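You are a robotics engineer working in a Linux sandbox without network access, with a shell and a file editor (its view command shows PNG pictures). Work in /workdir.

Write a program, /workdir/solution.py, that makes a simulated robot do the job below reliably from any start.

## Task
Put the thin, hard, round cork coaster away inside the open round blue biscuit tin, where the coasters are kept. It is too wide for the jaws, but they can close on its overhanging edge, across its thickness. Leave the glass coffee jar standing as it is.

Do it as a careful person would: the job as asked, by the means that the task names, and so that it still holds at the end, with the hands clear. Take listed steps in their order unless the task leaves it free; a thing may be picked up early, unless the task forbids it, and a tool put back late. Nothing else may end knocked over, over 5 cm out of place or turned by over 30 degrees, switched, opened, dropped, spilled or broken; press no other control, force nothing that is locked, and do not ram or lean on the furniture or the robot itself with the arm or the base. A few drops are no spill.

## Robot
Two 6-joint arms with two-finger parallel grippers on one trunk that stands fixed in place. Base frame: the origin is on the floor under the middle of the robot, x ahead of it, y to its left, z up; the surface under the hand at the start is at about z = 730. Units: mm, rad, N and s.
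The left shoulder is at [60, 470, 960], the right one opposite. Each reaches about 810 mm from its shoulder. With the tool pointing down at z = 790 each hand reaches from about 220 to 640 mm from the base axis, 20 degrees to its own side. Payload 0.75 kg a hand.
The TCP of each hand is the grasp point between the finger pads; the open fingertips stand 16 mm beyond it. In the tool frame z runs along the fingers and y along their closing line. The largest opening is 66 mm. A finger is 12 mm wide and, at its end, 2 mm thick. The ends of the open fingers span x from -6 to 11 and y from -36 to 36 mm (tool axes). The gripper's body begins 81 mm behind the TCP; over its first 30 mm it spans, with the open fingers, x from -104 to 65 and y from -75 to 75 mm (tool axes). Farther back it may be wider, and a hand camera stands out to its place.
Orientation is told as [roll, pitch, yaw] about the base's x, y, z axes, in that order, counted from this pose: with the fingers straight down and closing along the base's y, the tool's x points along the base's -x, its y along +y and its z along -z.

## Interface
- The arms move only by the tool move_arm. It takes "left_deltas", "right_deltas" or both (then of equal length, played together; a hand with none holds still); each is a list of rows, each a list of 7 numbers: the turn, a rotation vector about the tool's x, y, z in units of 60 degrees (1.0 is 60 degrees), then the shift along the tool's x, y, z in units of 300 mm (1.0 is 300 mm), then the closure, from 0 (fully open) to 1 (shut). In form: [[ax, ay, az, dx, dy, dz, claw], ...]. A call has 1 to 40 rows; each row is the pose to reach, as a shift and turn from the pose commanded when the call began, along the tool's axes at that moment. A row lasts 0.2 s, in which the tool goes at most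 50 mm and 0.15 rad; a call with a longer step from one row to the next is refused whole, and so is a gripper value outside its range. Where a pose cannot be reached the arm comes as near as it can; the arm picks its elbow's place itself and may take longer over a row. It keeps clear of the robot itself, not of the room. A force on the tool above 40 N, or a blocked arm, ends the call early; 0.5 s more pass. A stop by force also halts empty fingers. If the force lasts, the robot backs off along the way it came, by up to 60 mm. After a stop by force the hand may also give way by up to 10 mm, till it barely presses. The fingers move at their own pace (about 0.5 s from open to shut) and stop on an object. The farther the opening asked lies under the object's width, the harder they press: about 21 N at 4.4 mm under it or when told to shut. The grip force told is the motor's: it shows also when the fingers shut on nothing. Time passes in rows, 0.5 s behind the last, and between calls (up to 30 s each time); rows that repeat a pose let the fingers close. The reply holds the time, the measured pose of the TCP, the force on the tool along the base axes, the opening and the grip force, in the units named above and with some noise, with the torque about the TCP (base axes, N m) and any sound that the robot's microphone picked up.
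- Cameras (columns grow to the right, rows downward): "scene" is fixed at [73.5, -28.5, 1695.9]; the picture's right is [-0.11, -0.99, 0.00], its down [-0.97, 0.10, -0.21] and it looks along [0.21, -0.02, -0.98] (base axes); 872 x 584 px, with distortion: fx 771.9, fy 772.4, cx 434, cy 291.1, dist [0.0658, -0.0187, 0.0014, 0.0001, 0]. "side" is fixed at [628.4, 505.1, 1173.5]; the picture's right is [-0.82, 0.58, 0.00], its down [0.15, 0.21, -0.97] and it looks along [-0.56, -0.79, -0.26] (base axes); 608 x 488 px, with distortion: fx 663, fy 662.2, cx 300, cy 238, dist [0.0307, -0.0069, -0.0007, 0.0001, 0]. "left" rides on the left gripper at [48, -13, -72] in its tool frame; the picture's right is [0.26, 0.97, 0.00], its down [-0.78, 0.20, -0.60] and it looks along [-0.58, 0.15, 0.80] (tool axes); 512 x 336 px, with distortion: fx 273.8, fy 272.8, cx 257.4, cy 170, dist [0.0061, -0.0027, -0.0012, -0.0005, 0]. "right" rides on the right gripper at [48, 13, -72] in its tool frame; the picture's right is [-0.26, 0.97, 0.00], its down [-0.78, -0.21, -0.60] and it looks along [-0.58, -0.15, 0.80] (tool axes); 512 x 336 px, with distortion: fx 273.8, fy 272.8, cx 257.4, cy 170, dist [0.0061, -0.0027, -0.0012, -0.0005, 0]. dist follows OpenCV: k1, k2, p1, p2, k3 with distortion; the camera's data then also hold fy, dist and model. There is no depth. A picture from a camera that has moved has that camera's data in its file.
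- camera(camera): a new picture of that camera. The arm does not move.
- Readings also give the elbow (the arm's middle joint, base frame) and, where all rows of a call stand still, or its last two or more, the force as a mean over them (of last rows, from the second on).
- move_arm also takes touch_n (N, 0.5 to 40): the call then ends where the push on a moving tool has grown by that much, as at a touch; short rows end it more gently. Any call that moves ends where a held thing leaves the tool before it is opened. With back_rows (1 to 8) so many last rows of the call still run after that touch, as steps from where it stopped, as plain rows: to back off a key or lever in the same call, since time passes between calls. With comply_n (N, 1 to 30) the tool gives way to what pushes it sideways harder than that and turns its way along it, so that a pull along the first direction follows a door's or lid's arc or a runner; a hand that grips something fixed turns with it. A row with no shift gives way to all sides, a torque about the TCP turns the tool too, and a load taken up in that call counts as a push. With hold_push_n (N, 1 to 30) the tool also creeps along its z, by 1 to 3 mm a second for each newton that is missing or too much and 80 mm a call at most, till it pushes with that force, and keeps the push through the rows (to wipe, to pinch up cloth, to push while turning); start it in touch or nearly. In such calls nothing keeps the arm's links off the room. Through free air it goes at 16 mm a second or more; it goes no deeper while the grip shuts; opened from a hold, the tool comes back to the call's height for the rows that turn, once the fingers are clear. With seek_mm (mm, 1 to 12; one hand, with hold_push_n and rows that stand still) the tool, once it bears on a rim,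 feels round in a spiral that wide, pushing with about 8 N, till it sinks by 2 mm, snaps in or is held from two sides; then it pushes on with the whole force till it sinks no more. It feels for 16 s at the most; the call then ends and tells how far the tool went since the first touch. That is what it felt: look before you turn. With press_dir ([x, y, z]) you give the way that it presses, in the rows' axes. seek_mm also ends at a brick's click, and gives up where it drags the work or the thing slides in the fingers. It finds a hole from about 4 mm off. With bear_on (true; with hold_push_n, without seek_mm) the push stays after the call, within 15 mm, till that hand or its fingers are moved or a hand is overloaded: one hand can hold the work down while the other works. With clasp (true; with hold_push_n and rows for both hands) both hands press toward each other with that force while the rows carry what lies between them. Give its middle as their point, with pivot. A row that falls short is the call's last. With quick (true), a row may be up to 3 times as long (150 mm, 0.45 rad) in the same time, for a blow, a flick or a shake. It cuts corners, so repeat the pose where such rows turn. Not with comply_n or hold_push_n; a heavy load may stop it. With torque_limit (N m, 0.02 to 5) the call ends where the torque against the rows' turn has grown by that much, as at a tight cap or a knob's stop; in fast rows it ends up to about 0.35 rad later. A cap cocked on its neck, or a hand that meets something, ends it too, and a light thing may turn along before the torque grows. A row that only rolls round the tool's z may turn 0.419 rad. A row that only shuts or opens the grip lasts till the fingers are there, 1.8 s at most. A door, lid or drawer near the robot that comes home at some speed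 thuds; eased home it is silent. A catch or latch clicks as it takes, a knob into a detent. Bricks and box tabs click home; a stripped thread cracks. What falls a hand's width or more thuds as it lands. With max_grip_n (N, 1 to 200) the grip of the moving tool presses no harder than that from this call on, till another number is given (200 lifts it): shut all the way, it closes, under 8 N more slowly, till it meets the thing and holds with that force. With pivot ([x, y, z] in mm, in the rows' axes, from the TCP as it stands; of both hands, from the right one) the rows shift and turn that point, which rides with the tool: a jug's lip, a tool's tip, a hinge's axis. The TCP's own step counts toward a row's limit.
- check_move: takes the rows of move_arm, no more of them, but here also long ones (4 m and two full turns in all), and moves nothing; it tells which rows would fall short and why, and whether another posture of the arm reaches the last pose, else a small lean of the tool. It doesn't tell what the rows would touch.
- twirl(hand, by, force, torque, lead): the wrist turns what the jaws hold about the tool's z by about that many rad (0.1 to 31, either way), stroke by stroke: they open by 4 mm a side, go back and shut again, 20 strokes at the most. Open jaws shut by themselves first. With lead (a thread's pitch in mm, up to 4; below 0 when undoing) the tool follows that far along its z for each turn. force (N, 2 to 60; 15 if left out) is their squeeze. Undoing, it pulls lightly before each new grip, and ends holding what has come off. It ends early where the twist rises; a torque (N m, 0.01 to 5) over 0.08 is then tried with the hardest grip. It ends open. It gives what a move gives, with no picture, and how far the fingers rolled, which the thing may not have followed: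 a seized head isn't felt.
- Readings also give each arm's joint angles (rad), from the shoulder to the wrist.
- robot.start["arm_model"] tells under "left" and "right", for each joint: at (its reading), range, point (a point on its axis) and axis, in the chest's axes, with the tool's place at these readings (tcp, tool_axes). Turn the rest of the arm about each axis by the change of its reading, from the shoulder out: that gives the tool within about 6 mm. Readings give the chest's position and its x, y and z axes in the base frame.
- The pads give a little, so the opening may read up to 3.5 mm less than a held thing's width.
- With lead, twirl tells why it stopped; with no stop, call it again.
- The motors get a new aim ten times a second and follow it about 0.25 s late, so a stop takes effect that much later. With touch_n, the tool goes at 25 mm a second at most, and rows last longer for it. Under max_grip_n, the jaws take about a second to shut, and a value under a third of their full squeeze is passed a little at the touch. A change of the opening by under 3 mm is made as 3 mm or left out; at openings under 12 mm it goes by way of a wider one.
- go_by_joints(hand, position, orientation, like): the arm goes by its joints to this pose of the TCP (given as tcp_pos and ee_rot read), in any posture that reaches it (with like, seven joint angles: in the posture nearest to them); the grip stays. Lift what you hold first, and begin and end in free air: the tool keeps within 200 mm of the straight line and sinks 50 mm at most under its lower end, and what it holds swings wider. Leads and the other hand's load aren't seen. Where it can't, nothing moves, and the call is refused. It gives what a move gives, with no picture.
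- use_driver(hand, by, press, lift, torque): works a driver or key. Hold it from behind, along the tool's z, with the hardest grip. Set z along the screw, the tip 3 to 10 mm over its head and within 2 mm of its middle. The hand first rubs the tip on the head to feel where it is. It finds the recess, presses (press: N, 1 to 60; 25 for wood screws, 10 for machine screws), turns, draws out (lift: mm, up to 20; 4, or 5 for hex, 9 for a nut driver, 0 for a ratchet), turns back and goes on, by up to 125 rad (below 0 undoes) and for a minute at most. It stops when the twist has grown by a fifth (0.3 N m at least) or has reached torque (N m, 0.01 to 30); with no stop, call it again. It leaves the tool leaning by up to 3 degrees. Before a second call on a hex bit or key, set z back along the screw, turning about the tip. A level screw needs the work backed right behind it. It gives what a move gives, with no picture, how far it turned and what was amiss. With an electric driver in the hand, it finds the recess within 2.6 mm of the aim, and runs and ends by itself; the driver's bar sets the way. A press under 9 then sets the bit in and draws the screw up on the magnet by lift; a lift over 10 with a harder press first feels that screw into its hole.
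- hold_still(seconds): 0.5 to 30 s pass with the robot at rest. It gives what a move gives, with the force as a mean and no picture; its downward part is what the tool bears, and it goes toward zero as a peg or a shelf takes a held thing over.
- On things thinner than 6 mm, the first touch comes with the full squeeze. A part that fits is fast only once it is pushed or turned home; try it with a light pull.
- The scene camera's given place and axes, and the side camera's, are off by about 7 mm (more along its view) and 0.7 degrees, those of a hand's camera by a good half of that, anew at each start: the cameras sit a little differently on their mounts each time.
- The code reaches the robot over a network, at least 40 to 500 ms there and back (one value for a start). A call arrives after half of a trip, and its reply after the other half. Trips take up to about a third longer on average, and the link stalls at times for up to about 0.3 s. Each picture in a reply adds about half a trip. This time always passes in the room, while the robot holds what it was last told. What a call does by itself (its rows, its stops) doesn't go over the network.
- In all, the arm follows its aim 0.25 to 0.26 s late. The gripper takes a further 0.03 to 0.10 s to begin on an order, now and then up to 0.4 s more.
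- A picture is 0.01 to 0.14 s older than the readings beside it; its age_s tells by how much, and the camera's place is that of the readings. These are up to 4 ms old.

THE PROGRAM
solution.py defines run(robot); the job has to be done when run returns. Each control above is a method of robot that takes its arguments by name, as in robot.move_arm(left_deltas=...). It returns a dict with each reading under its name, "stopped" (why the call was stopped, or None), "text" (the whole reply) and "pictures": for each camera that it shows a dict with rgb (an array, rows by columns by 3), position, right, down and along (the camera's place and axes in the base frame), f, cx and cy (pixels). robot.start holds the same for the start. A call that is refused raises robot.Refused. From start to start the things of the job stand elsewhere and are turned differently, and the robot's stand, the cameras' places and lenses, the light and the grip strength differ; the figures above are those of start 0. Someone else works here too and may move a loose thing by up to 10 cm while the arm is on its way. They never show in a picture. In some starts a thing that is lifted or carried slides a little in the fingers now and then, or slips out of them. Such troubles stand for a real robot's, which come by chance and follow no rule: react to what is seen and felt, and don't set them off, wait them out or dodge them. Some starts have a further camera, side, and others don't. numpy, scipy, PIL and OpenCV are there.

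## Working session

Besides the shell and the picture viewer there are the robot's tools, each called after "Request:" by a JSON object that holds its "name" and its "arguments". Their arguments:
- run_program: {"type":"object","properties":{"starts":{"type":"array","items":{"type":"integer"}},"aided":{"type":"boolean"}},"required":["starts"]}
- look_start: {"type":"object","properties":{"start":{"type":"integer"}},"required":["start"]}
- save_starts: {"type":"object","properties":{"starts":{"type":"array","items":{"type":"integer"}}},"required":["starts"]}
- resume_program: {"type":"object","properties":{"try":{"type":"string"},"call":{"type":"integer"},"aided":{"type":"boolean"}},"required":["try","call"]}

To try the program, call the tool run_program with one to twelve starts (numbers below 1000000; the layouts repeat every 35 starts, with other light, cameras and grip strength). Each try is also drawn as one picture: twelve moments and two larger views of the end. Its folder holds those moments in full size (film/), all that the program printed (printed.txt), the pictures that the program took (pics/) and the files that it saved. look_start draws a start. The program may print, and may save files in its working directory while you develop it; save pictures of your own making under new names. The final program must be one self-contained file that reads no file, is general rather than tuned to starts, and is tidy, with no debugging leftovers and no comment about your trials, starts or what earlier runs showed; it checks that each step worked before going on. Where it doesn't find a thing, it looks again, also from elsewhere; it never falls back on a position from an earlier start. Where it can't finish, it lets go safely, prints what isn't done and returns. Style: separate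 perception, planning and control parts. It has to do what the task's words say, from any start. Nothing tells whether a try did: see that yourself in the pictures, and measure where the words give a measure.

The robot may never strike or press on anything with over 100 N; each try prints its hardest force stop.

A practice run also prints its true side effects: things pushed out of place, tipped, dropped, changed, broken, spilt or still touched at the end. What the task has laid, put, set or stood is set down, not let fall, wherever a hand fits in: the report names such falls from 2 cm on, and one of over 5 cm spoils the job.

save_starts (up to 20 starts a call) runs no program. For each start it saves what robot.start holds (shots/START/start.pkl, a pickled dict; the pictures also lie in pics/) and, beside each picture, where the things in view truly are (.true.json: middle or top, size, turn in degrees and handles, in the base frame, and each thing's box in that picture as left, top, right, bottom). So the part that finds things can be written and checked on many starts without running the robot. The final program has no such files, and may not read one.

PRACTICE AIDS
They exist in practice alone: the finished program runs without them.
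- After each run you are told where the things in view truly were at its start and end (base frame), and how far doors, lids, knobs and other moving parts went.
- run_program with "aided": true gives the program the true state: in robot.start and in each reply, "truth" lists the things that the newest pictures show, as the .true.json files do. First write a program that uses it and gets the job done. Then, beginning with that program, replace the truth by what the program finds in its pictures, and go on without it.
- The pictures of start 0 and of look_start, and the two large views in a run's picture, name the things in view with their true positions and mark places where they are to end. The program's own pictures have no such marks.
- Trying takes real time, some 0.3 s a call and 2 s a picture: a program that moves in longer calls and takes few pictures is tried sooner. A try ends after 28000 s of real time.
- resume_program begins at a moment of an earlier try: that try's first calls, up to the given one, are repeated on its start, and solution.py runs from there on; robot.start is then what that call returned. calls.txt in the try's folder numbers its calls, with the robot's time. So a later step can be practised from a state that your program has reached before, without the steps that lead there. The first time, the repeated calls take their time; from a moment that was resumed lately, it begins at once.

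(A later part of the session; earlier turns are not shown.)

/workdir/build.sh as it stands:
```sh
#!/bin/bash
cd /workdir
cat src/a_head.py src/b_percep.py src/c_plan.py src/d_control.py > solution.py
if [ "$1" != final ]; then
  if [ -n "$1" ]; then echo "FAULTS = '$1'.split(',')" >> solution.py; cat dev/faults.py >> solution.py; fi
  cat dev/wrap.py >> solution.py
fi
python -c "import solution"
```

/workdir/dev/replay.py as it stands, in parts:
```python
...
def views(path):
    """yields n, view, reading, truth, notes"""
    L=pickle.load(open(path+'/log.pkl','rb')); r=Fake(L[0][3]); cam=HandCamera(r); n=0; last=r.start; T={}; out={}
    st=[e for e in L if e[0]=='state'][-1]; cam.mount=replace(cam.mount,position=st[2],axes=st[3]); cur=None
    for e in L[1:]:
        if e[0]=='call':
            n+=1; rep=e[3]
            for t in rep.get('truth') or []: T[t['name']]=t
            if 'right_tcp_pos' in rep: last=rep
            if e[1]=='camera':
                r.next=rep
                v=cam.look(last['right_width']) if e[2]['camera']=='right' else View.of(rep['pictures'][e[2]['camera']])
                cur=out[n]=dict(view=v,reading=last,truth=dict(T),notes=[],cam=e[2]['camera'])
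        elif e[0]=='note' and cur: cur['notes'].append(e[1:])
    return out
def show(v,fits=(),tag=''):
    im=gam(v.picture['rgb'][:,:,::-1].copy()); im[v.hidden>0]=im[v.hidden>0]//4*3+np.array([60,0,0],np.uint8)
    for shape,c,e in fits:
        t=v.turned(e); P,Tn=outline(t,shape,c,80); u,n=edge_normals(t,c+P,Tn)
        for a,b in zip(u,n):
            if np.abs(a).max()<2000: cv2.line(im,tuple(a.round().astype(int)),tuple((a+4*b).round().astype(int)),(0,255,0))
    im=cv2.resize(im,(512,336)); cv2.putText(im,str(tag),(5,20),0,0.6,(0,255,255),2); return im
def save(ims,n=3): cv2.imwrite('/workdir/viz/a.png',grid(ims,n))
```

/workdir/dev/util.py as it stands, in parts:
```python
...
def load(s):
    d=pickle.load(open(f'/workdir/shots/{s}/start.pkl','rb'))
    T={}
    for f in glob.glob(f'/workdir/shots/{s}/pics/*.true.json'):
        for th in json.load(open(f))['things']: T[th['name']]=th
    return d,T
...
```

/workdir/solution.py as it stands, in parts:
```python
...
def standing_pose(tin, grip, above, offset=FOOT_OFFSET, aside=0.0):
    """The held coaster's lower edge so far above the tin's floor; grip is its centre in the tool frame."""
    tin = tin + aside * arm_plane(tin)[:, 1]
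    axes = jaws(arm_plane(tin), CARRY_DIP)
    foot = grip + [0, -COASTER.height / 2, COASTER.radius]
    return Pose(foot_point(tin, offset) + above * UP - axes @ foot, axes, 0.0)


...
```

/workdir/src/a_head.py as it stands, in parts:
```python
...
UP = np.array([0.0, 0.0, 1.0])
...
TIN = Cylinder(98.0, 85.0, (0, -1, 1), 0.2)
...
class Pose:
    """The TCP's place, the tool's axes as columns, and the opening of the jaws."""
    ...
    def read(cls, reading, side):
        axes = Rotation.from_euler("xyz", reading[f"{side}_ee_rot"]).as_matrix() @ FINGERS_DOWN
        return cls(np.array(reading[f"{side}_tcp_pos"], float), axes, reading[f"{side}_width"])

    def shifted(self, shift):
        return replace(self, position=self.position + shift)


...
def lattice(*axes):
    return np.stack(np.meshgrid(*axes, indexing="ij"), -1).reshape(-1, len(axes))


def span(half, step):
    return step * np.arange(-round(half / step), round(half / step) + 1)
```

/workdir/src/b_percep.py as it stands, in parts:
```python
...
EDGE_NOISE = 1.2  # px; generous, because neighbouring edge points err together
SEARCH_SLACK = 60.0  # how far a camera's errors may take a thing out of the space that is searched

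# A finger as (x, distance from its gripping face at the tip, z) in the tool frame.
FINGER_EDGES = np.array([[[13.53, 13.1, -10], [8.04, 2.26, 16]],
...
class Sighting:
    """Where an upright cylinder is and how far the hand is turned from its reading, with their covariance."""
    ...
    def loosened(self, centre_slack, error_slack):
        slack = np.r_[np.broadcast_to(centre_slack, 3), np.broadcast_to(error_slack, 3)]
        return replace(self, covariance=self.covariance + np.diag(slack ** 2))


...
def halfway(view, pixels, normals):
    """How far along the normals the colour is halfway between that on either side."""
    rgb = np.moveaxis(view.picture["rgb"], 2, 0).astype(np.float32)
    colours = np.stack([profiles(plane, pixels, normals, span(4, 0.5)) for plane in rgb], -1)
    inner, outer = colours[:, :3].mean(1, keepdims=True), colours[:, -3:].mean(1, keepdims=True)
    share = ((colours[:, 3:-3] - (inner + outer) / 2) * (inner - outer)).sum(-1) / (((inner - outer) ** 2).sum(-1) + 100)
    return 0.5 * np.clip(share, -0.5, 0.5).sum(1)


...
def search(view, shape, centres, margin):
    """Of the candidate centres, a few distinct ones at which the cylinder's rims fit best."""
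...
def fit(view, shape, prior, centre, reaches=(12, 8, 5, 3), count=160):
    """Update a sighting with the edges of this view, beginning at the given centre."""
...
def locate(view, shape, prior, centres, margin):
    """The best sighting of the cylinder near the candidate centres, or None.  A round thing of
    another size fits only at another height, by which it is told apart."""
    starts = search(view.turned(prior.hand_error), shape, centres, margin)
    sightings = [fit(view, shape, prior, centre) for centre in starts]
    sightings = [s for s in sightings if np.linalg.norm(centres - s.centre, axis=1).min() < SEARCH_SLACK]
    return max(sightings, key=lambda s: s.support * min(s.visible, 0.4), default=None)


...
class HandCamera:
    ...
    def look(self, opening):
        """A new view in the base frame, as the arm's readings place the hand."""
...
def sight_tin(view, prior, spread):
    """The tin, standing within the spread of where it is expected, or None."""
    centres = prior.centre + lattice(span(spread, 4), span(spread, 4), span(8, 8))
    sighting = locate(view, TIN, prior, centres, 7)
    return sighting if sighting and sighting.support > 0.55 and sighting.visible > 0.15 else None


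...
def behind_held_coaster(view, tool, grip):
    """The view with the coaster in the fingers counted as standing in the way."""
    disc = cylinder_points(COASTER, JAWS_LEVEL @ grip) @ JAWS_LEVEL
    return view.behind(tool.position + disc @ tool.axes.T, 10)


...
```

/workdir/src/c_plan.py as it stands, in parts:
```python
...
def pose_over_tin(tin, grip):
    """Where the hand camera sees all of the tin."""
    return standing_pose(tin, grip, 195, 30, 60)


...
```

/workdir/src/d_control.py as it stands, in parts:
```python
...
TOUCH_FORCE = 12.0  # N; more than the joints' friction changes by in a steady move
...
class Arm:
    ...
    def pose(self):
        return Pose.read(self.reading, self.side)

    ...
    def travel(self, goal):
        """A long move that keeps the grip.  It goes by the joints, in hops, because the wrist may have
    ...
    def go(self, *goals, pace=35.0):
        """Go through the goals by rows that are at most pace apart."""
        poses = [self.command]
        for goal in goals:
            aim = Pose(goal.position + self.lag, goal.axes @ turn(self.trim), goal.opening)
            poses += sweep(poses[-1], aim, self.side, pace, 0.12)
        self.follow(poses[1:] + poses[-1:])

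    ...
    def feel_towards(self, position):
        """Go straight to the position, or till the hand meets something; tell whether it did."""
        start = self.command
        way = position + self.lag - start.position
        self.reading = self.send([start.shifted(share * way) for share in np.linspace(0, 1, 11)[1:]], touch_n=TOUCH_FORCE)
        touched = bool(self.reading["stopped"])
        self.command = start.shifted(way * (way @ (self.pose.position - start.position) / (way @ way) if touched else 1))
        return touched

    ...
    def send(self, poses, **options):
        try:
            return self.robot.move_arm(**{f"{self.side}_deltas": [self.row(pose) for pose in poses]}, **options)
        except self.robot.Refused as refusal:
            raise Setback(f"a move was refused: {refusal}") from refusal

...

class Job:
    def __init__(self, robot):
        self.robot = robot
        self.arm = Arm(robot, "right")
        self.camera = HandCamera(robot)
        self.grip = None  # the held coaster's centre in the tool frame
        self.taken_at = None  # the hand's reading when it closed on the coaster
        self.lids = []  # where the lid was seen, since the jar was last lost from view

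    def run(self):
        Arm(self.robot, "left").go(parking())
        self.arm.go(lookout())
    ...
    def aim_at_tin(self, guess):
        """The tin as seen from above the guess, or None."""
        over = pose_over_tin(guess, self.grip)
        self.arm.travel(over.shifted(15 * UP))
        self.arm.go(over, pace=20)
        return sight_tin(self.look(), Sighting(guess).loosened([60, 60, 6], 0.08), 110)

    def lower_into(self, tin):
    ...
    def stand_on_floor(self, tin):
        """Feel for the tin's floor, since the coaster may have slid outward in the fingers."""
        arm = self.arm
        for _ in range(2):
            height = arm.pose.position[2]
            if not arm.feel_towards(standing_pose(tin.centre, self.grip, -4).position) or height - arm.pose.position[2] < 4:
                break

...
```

```bash
cd /workdir && SKIP=lid,early,inside,miss,coaster python dev/rep.py runs/028_start34 | cut -c1-200; python - <<'EOF'
import sys; sys.path.insert(0,'dev')
import cv2
from replay import *
ims=[]
V=views('runs/028_start34')
for k in V:
    ns=[n for n in V[k]['notes'] if n[0]=='tin']
    if ns:
        v=ns[0][1]
        ims.append(show(V[k]['view'],[(TIN,v['centre'],v['hand_error'])] if v else [],tag=k))
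save(ims[:9])
EOF
```

```text
== runs/028_start34
  4 t  7.9 tcp[ 332. -561. 1054.] w66.0 survey   [-83.  40.   3.]  [-52.  69.   0.]
 43 t 67.9 tcp[ 204.  -92. 1011.] w4.7 tin      dX[-43.3  45.2   4.4] E[16.5  9.6 -1.8] s0.87 v0.29 tin[ 301. -197.]
 45 t 71.0 tcp[ 266. -148.  989.] w4.7 tin      dX[-31.3  69.2  -8. ] E[17.6  7.7 -0.5] s0.62 v0.38 tin[ 301. -197.]
 48 t 74.6 tcp[ 215. -112. 1010.] w4.7 tin      dX[-11.8  69.5   5.9] E[20.3  3.5  1.4] s0.89 v0.28 tin[ 301. -197.]
 50 t 77.6 tcp[ 296. -124.  993.] w4.7 tin      dX[-17.1  74.1 -17.2] E[18.1  3.9  3.3] s0.69 v0.39 tin[ 301. -197.]
 53 t 81.0 tcp[ 250.  -87. 1007.] w4.7 tin      None
 57 t 86.9 tcp[ 334. -560. 1053.] w4.7 survey   None  [  3. -15.   0.]
 62 t 94.3 tcp[ 270. -166. 1015.] w4.7 tin      dX[ 5.8  2.3 -0.5] E[ 0.9 -1.8  0.2] s1.00 v0.44 tin[ 301. -197.]
 64 t 97.2 tcp[ 317. -190.  984.] w4.7 tin      dX[ 4.9  5.9 -2.5] E[ 1.7 -1.7  0.5] s0.88 v0.36 tin[ 301. -197.]
 66 t100.0 tcp[ 326. -177.  917.] w4.7 tin      dX[ 2.2  7.1 -3.4] E[ 2.5 -1.5  0.4] s0.97 v0.18 tin[ 301. -197.]
 68 t102.7 tcp[ 333. -164.  862.] w4.7 tin      dX[ 0.9  5.7 -3.3] E[ 2.4 -1.3 -0.3] s0.83 v0.11 tin[ 301. -197.]
  STOP 69 stopped in row 9 (right hand): the force on the tool changed by as much as was asked; the commanded pose now lies on the row's line, as far along as the tool got
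  STOP 70 stopped in row 6 (right hand): the force on the tool changed by as much as was asked; the commanded pose now lies on the row's line, as far along as the tool got
 75 t119.5 tcp[ 268. -148. 1008.] w65.8 tin      dX[ 2.8  5.4 -2.4] E[ 1.9 -1.1 -0.2] s0.96 v0.73 tin[ 301. -197.]
```

View /workdir/viz/a.png

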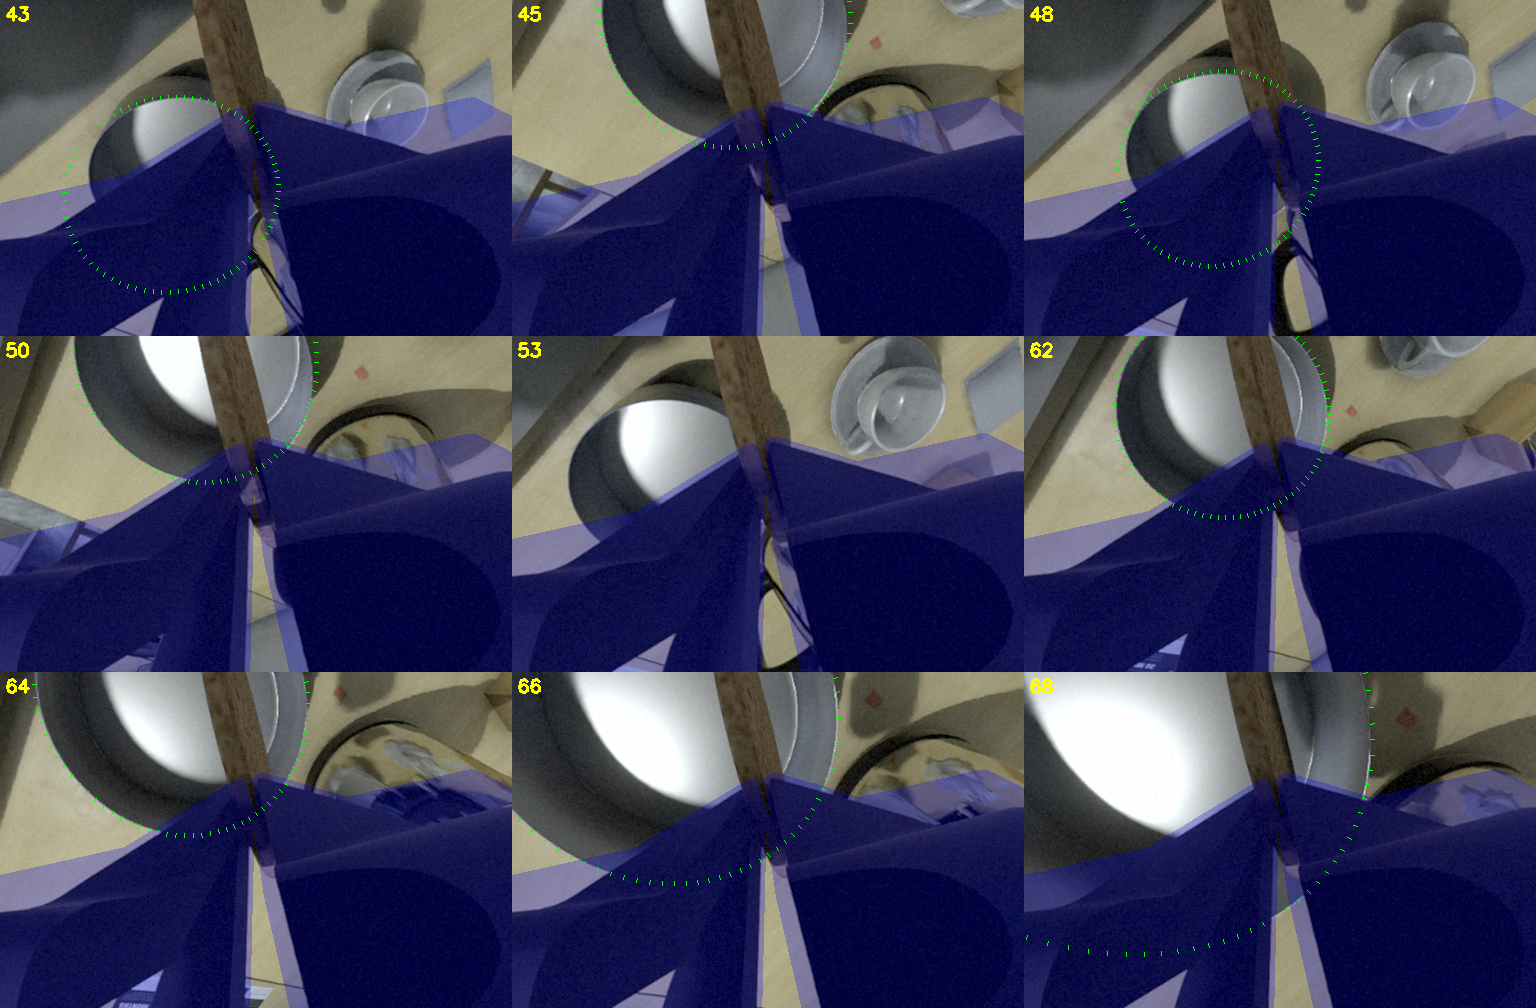

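```bash
cd /workdir && cat > /tmp/dbg.py <<'EOF'
import sys; sys.path.insert(0,'dev')
import replay
from replay import *
np.set_printoptions(precision=1,suppress=True,linewidth=200)
path='runs/028_start34'
V=views(path); L=pickle.load(open(path+'/log.pkl','rb'))
grip=[e for e in L if e[0]=='state'][-1][4]
guess=[e for e in L if e[0]=='note' and e[1]=='survey'][0][2][1]
k=43; view=behind_held_coaster(V[k]['view'],Pose.read(V[k]['reading'],'right'),grip)
prior=Sighting(guess).loosened([60,60,6],0.08)
centres = prior.centre + lattice(span(110, 4), span(110, 4), span(8, 8))
starts=search(view,TIN,centres,7); ims=[]
for c in starts[:3]:
    print('start',c)
    for n in (1,2,3,4):
        s=fit(view,TIN,prior,c,reaches=(12,8,5,3)[:n]); print('  ',n,s.centre,np.degrees(s.hand_error),round(s.support,2),round(s.visible,2))
        ims.append(show(view,[(TIN,s.centre,s.hand_error)],tag=n))
save(ims,4)
EOF
python /tmp/dbg.py
```

```text
start [ 309.1 -224.1  764.5]
   1 [ 285.6 -121.3  776.4] [20.5  5.6  3.8] 0.6 0.3
   2 [ 290.3 -112.5  777. ] [23.3  4.   3. ] 0.85 0.29
   3 [ 293.7 -106.7  773.4] [24.6  3.2  2.9] 0.85 0.29
   4 [ 257.7 -151.8  776.4] [16.5  9.6 -1.8] 0.87 0.29
start [361.1 -28.1 780.5]
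   1 [407.8 -19.5 773.1] [ 1.4 -2.7 -2.7] 0.28 0.36
   2 [379.6  42.  771.9] [11.1  4.3  2.5] 0.37 0.38
   3 [416.6 -12.2 773.1] [ 4.3 -2.5 -5.2] 0.42 0.38
   4 [390.1   8.9 772.7] [ 3.7 -0.6  3.2] 0.33 0.38
```

View /workdir/viz/a.png

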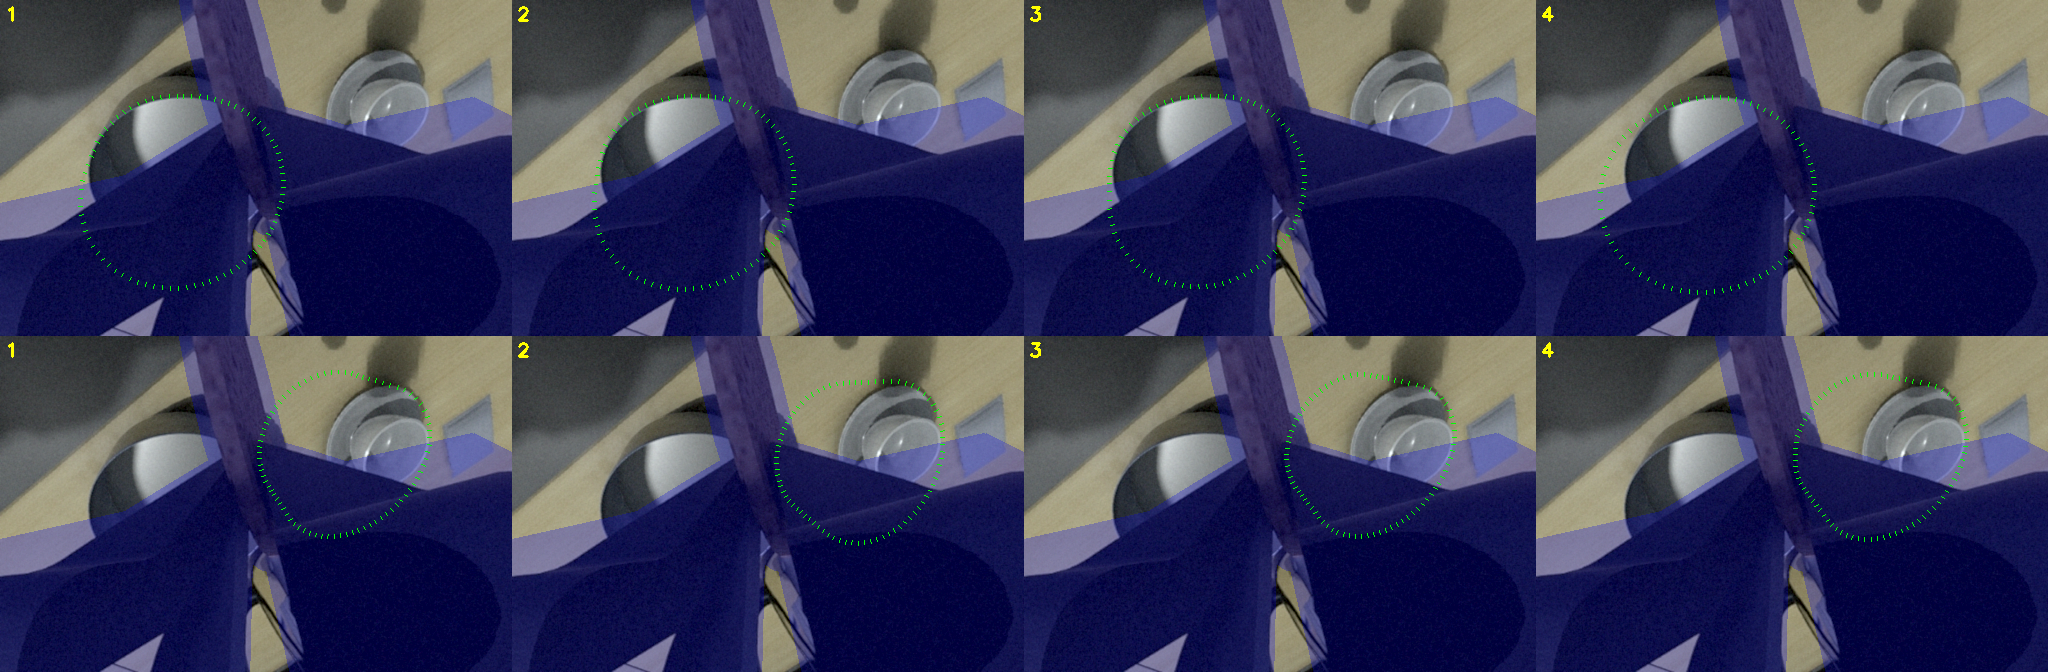

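```bash
cd /workdir && cat > dev/tilt.py <<'EOF'
import sys,pickle,numpy as np
out=[]
for p in sys.argv[1:]:
    try: L=pickle.load(open(p+'/log.pkl','rb'))
    except Exception: continue
    t=[np.degrees(np.linalg.norm(e[2]['hand_error'][:2])) for e in L if e[0]=='note' and isinstance(e[2],dict) and 'hand_error' in e[2]]
    if t: out.append((round(float(max(t)),1),p[5:]))
out.sort(); print(len(out),out[-12:])
EOF
python dev/tilt.py runs/01[3-9]_* runs/02*
python - <<'EOF'
def rep(a,b):
    global s
    assert s.count(a)==1,(s.count(a),a)
    s=s.replace(a,b)
p='src/b_percep.py'; s=open(p).read()
rep('''out of the space that is searched
''','''out of the space that is searched
MAX_HAND_TILT = np.radians(14)  # a fit that needs the hand to lean more from its reading is false
''')
rep('''    sightings = [s for s in sightings if np.linalg.norm(centres - s.centre, axis=1).min() < SEARCH_SLACK]
''','''    sightings = [s for s in sightings if np.linalg.norm(centres - s.centre, axis=1).min() < SEARCH_SLACK
                 and np.linalg.norm(s.hand_error[:2]) < MAX_HAND_TILT]
''')
open(p,'w').write(s)
p='src/d_control.py'; s=open(p).read()
rep('''        """The tin as seen from above the guess, or None."""
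        over = pose_over_tin(guess, self.grip)
        self.arm.travel(over.shifted(15 * UP))
        self.arm.go(over, pace=20)
        return sight_tin(self.look(), Sighting(guess).loosened([60, 60, 6], 0.08), 110)
''','''        """The tin as seen from above it, or None if it isn't near the guess."""
        for _ in range(2):
            over = pose_over_tin(guess, self.grip)
            self.arm.travel(over.shifted(15 * UP))
            self.arm.go(over, pace=20)
            tin = sight_tin(self.look(), Sighting(guess).loosened([60, 60, 6], 0.08), 110)
            if not tin or np.linalg.norm(tin.centre - guess) < 60:
                break
            guess = tin.centre
        return tin
''')
open(p,'w').write(s)
EOF
./build.sh tinoff
```

```text
72 [(6.7, '017_start26'), (6.7, '018_start29'), (6.9, '023_start1'), (7.0, '016_start1'), (7.1, '024_start2'), (7.4, '028_start14'), (8.6, '019_start106'), (9.1, '027_start0'), (9.4, '019_start105'), (13.1, '027_start28'), (16.1, '027_start14'), (20.6, '028_start34')]
```

Request:
{"name": "run_program", "arguments": {"starts": [15,16,19,26,29,30], "aided": true}}

```text
start 15: the program ran to its end; ended at 92 s after 59 calls; force stops 0; side effects: none; picture: runs/029_start15/film.png
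truly, at the start (base frame, mm): coaster middle [350.0, 56.0, 899.0], turned -90.0 degrees; biscuit tin middle [388.0, -314.0, 772.0], turned -10.0 degrees; lid middle [350.0, 56.0, 883.0], turned -90.0 degrees; coffee jar middle [350.0, 56.0, 811.0], turned -90.0 degrees; cup middle [564.0, -41.0, 767.0], turned -86.0 degrees; saucer middle [563.0, -24.0, 741.0], turned -90.0 degrees; silver sachet middle [537.0, 198.0, 733.0]; kettle switch middle [676.0, -320.0, 929.0], turned to -0.0 degrees (shut 0.0, open 14.0); kettle lid middle [690.0, -230.0, 924.0], turned to -0.0 degrees (shut 0.0, open 82.0)
truly, at the end (base frame, mm): coaster middle [410.0, -302.0, 737.0], turned -125.0 degrees; biscuit tin middle [388.0, -314.0, 772.0], turned -10.0 degrees; lid middle [350.0, 56.0, 883.0], turned -90.0 degrees; car leaflet middle [559.0, -702.0, 729.0], its own corners [[696.0, -583.0, 729.0], [401.0, -612.0, 729.0], [422.0, -821.0, 729.0], [717.0, -792.0, 730.0]], 100% lying open; kettle switch middle [676.0, -320.0, 929.0], turned to -0.0 degrees (shut 0.0, open 14.0)
truly, parts that move: kettle switch turns from 0 (shut) to 14 (open) degrees: -0 at the start, -0 to -0 on the way, -0 at the end; kettle lid turns from 0 (shut) to 82 (open) degrees: -0 at the start, -0 to -0 on the way, -0 at the end
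tin guess off by [39. 92.]
The coaster is in the tin.

start 16: the program ran to its end; ended at 75 s after 59 calls; force stops 0; side effects: none; picture: runs/029_start16/film.png
truly, at the start (base frame, mm): coaster middle [350.0, 11.0, 899.0], turned -90.0 degrees; biscuit tin middle [378.0, -338.0, 772.0], turned 55.0 degrees; lid middle [350.0, 11.0, 883.0], turned -90.0 degrees; coffee jar middle [350.0, 11.0, 811.0], turned -90.0 degrees; kettle switch middle [676.0, -365.0, 929.0], turned to -0.0 degrees (shut 0.0, open 14.0); cup middle [564.0, -86.0, 767.0], turned -86.0 degrees; kettle lid middle [690.0, -274.0, 924.0], turned to -0.0 degrees (shut 0.0, open 82.0); saucer middle [563.0, -69.0, 741.0], turned -90.0 degrees; silver sachet middle [537.0, 198.0, 733.0]; electric kettle middle [685.0, -309.0, 831.0], turned -99.0 degrees
truly, at the end (base frame, mm): coaster middle [401.0, -327.0, 737.0], turned -131.0 degrees; biscuit tin middle [378.0, -338.0, 772.0], turned 55.0 degrees; kettle switch middle [676.0, -365.0, 929.0], turned to -0.0 degrees (shut 0.0, open 14.0); car leaflet middle [559.0, -702.0, 729.0], its own corners [[696.0, -583.0, 729.0], [401.0, -612.0, 729.0], [422.0, -821.0, 729.0], [717.0, -792.0, 730.0]], 100% lying open
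truly, parts that move: kettle switch turns from 0 (shut) to 14 (open) degrees: -0 at the start, -0 to -0 on the way, -0 at the end; kettle lid turns from 0 (shut) to 82 (open) degrees: -0 at the start, -0 to -0 on the way, -0 at the end
tin guess off by [83. 56.]
The coaster is in the tin.

start 19: the program ran to its end; ended at 79 s after 60 calls; force stops 0; side effects: none; picture: runs/029_start19/film.png
truly, at the start (base frame, mm): coaster middle [350.0, 34.0, 899.0], turned -90.0 degrees; biscuit tin middle [273.0, -168.0, 772.0], turned 62.0 degrees; lid middle [350.0, 34.0, 883.0], turned -90.0 degrees; coffee jar middle [350.0, 34.0, 811.0], turned -90.0 degrees; kettle switch middle [676.0, -342.0, 929.0], turned to -0.0 degrees (shut 0.0, open 14.0); cup middle [564.0, -63.0, 767.0], turned -86.0 degrees; silver sachet middle [537.0, 198.0, 733.0]; saucer middle [563.0, -46.0, 741.0], turned -90.0 degrees; kettle lid middle [690.0, -251.0, 924.0], turned to -0.0 degrees (shut 0.0, open 82.0); car leaflet middle [559.0, -702.0, 729.0], its own corners [[696.0, -583.0, 729.0], [401.0, -612.0, 729.0], [422.0, -821.0, 729.0], [717.0, -792.0, 730.0]], 100% lying open; electric kettle middle [685.0, -286.0, 831.0], turned -98.0 degrees
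truly, at the end (base frame, mm): coaster middle [286.0, -146.0, 737.0], turned -99.0 degrees; biscuit tin middle [273.0, -168.0, 772.0], turned 62.0 degrees; car leaflet middle [559.0, -702.0, 729.0], its own corners [[696.0, -583.0, 729.0], [401.0, -612.0, 729.0], [422.0, -821.0, 729.0], [717.0, -792.0, 730.0]], 100% lying open; kettle switch middle [676.0, -342.0, 929.0], turned to -0.0 degrees (shut 0.0, open 14.0); lid middle [350.0, 34.0, 883.0], turned -90.0 degrees
truly, parts that move: kettle switch turns from 0 (shut) to 14 (open) degrees: -0 at the start, -0 to -0 on the way, -0 at the end; kettle lid turns from 0 (shut) to 82 (open) degrees: -0 at the start, -0 to -0 on the way, -0 at the end
tin guess off by [ 73. -68.]
The coaster is in the tin.

start 26: the program ran to its end; ended at 90 s after 59 calls; force stops 0; side effects: none; picture: runs/029_start26/film.png
truly, at the start (base frame, mm): coaster middle [350.0, 78.0, 899.0], turned -90.0 degrees; biscuit tin middle [428.0, -314.0, 772.0], turned 127.0 degrees; lid middle [350.0, 78.0, 883.0], turned -90.0 degrees; coffee jar middle [350.0, 78.0, 811.0], turned -90.0 degrees; kettle switch middle [676.0, -298.0, 929.0], turned to -0.0 degrees (shut 0.0, open 14.0); kettle lid middle [690.0, -208.0, 924.0], turned to -0.0 degrees (shut 0.0, open 82.0); cup middle [564.0, -19.0, 767.0], turned -86.0 degrees; saucer middle [563.0, -2.0, 741.0], turned -90.0 degrees
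truly, at the end (base frame, mm): coaster middle [451.0, -308.0, 737.0], turned -135.0 degrees; biscuit tin middle [428.0, -314.0, 772.0], turned 127.0 degrees; lid middle [350.0, 78.0, 883.0], turned -90.0 degrees; car leaflet middle [559.0, -652.0, 729.0], its own corners [[696.0, -533.0, 729.0], [401.0, -562.0, 729.0], [422.0, -771.0, 729.0], [717.0, -742.0, 730.0]], 100% lying open; coffee jar middle [350.0, 78.0, 811.0], turned -90.0 degrees; silver sachet middle [537.0, 248.0, 733.0]; kettle switch middle [676.0, -298.0, 929.0], turned to -0.0 degrees (shut 0.0, open 14.0)
truly, parts that move: kettle switch turns from 0 (shut) to 14 (open) degrees: -0 at the start, -0 to -0 on the way, -0 at the end; kettle lid turns from 0 (shut) to 82 (open) degrees: -0 at the start, -0 to -0 on the way, -0 at the end
tin guess off by [13. 99.]
The coaster is in the tin.

start 29: the program ran to its end; ended at 74 s after 60 calls; force stops 0; side effects: none; picture: runs/029_start29/film.png
truly, at the start (base frame, mm): coaster middle [350.0, 14.0, 899.0], turned -90.0 degrees; biscuit tin middle [339.0, -317.0, 772.0], turned -109.0 degrees; lid middle [350.0, 14.0, 883.0], turned -90.0 degrees; coffee jar middle [350.0, 14.0, 811.0], turned -90.0 degrees; cup middle [564.0, -83.0, 767.0], turned -86.0 degrees; saucer middle [563.0, -66.0, 741.0], turned -90.0 degrees; silver sachet middle [537.0, 198.0, 733.0]; kettle switch middle [676.0, -362.0, 929.0], turned to -0.0 degrees (shut 0.0, open 14.0); kettle lid middle [690.0, -271.0, 924.0], turned to -0.0 degrees (shut 0.0, open 82.0)
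truly, at the end (base frame, mm): coaster middle [359.0, -303.0, 737.0], turned -127.0 degrees; biscuit tin middle [339.0, -317.0, 772.0], turned -109.0 degrees; kettle switch middle [676.0, -362.0, 929.0], turned to -0.0 degrees (shut 0.0, open 14.0); car leaflet middle [559.0, -702.0, 729.0], its own corners [[696.0, -583.0, 729.0], [401.0, -612.0, 729.0], [422.0, -821.0, 729.0], [717.0, -792.0, 730.0]], 100% lying open; lid middle [350.0, 14.0, 883.0], turned -90.0 degrees
truly, parts that move: kettle switch turns from 0 (shut) to 14 (open) degrees: -0 at the start, -0 to -0 on the way, -0 at the end; kettle lid turns from 0 (shut) to 82 (open) degrees: -0 at the start, -0 to -0 on the way, -0 at the end
tin guess off by [-75.  66.]
The coaster is in the tin.

start 30: the program ran to its end; ended at 79 s after 60 calls; force stops 0; side effects: none; picture: runs/029_start30/film.png
truly, at the start (base frame, mm): coaster middle [278.0, 80.0, 899.0], turned -90.0 degrees; biscuit tin middle [311.0, -255.0, 772.0], turned 61.0 degrees; lid middle [278.0, 80.0, 883.0], turned -90.0 degrees; coffee jar middle [278.0, 80.0, 811.0], turned -90.0 degrees; kettle switch middle [604.0, -296.0, 929.0], turned to -0.0 degrees (shut 0.0, open 14.0); cup middle [492.0, -17.0, 767.0], turned -86.0 degrees; saucer middle [491.0, 0.0, 741.0], turned -90.0 degrees; kettle lid middle [618.0, -205.0, 924.0], turned to -0.0 degrees (shut 0.0, open 82.0); silver sachet middle [537.0, 148.0, 733.0]; electric kettle middle [613.0, -240.0, 831.0], turned -99.0 degrees; matt spoon middle [725.0, -2.0, 805.0], turned -35.0 degrees; wooden cutlery holder middle [716.0, 10.0, 776.0], turned -91.0 degrees; matt spoon middle [728.0, 5.0, 802.0], turned -41.0 degrees; matt fork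 middle [733.0, -4.0, 806.0], turned -51.0 degrees
truly, at the end (base frame, mm): coaster middle [333.0, -245.0, 737.0], turned -118.0 degrees; biscuit tin middle [311.0, -255.0, 772.0], turned 61.0 degrees; lid middle [278.0, 80.0, 883.0], turned -90.0 degrees; kettle switch middle [604.0, -296.0, 929.0], turned to -0.0 degrees (shut 0.0, open 14.0); coffee jar middle [278.0, 80.0, 811.0], turned -90.0 degrees; car leaflet middle [559.0, -752.0, 729.0], its own corners [[696.0, -633.0, 729.0], [401.0, -662.0, 729.0], [422.0, -871.0, 729.0], [717.0, -842.0, 730.0]], 100% lying open
truly, parts that move: kettle switch turns from 0 (shut) to 14 (open) degrees: -0 at the start, -0 to -0 on the way, -0 at the end; kettle lid turns from 0 (shut) to 82 (open) degrees: -0 at the start, -0 to -0 on the way, -0 at the end
tin guess off by [-44. -90.]
The coaster is in the tin.
```

```bash
cd /workdir && cp -r src src_v4 && ./build.sh final && wc -l solution.py && awk 'length>120{print FILENAME": "FNR": "length}' solution.py; python -m pyflakes solution.py 2>&1 | head; python - <<'EOF'
import ast,re
s=open('solution.py').read(); t=ast.parse(s)
names=set()
for n in ast.walk(t):
    if isinstance(n,(ast.FunctionDef,ast.ClassDef)): names.add(n.name)
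for n in t.body:
    if isinstance(n,ast.Assign):
        for x in ast.walk(n.targets[0]):
            if isinstance(x,ast.Name): names.add(x.id)
    if isinstance(n,(ast.Import,ast.ImportFrom)):
        for a in n.names: names.add(a.asname or a.name)
print([n for n in names if len(re.findall(r'\b'+n+r'\b',s))<2])
EOF
grep -nE 'truth|pickle|open\(|note|start [0-9]|print' solution.py
```

```text
946 solution.py
solution.py: 209: 121
solution.py: 667: 122
solution.py: 669: 121
solution.py: 927: 124
python3.13: No module named pyflakes
[]
722:                print(f"Looking at the table again, as {setback}.")
880:                print(f"Looking for the tin again, as {setback}.")
944:        print("The coaster is in the tin.")
946:        print(f"Not done: the coaster isn't put away, as {setback}.")
```

```bash
cd /workdir && python - <<'EOF'
def rep(a,b):
    global s
    assert s.count(a)==1,(s.count(a),a)
    s=s.replace(a,b)
p='src/b_percep.py'; s=open(p).read()
rep('''    share = ((colours[:, 3:-3] - (inner + outer) / 2) * (inner - outer)).sum(-1) / (((inner - outer) ** 2).sum(-1) + 100)
''','''    step = inner - outer
    share = ((colours[:, 3:-3] - (inner + outer) / 2) * step).sum(-1) / ((step ** 2).sum(-1) + 100)
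''')
open(p,'w').write(s)
p='src/d_control.py'; s=open(p).read()
rep('''        self.reading = self.send([start.shifted(share * way) for share in np.linspace(0, 1, 11)[1:]], touch_n=TOUCH_FORCE)
        touched = bool(self.reading["stopped"])
        self.command = start.shifted(way * (way @ (self.pose.position - start.position) / (way @ way) if touched else 1))
''','''        poses = [start.shifted(share * way) for share in np.linspace(0, 1, 11)[1:]]
        self.reading = self.send(poses, touch_n=TOUCH_FORCE)
        touched = bool(self.reading["stopped"])
        gone = way @ (self.pose.position - start.position) / (way @ way) if touched else 1
        self.command = start.shifted(gone * way)
''')
rep('''            if not arm.feel_towards(standing_pose(tin.centre, self.grip, -4).position) or height - arm.pose.position[2] < 4:
''','''            touched = arm.feel_towards(standing_pose(tin.centre, self.grip, -4).position)
            if not touched or height - arm.pose.position[2] < 4:
''')
rep('''class Job:
    def __init__''','''class Job:
    """The steps of the job; each raises a Setback where its result isn't seen or felt."""

    def __init__''')
open(p,'w').write(s)
EOF
./build.sh final && awk 'length>120' solution.py; md5sum solution.py
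```

```text
0f453e473b874c1065f6d92fa5efe0f2  solution.py
```

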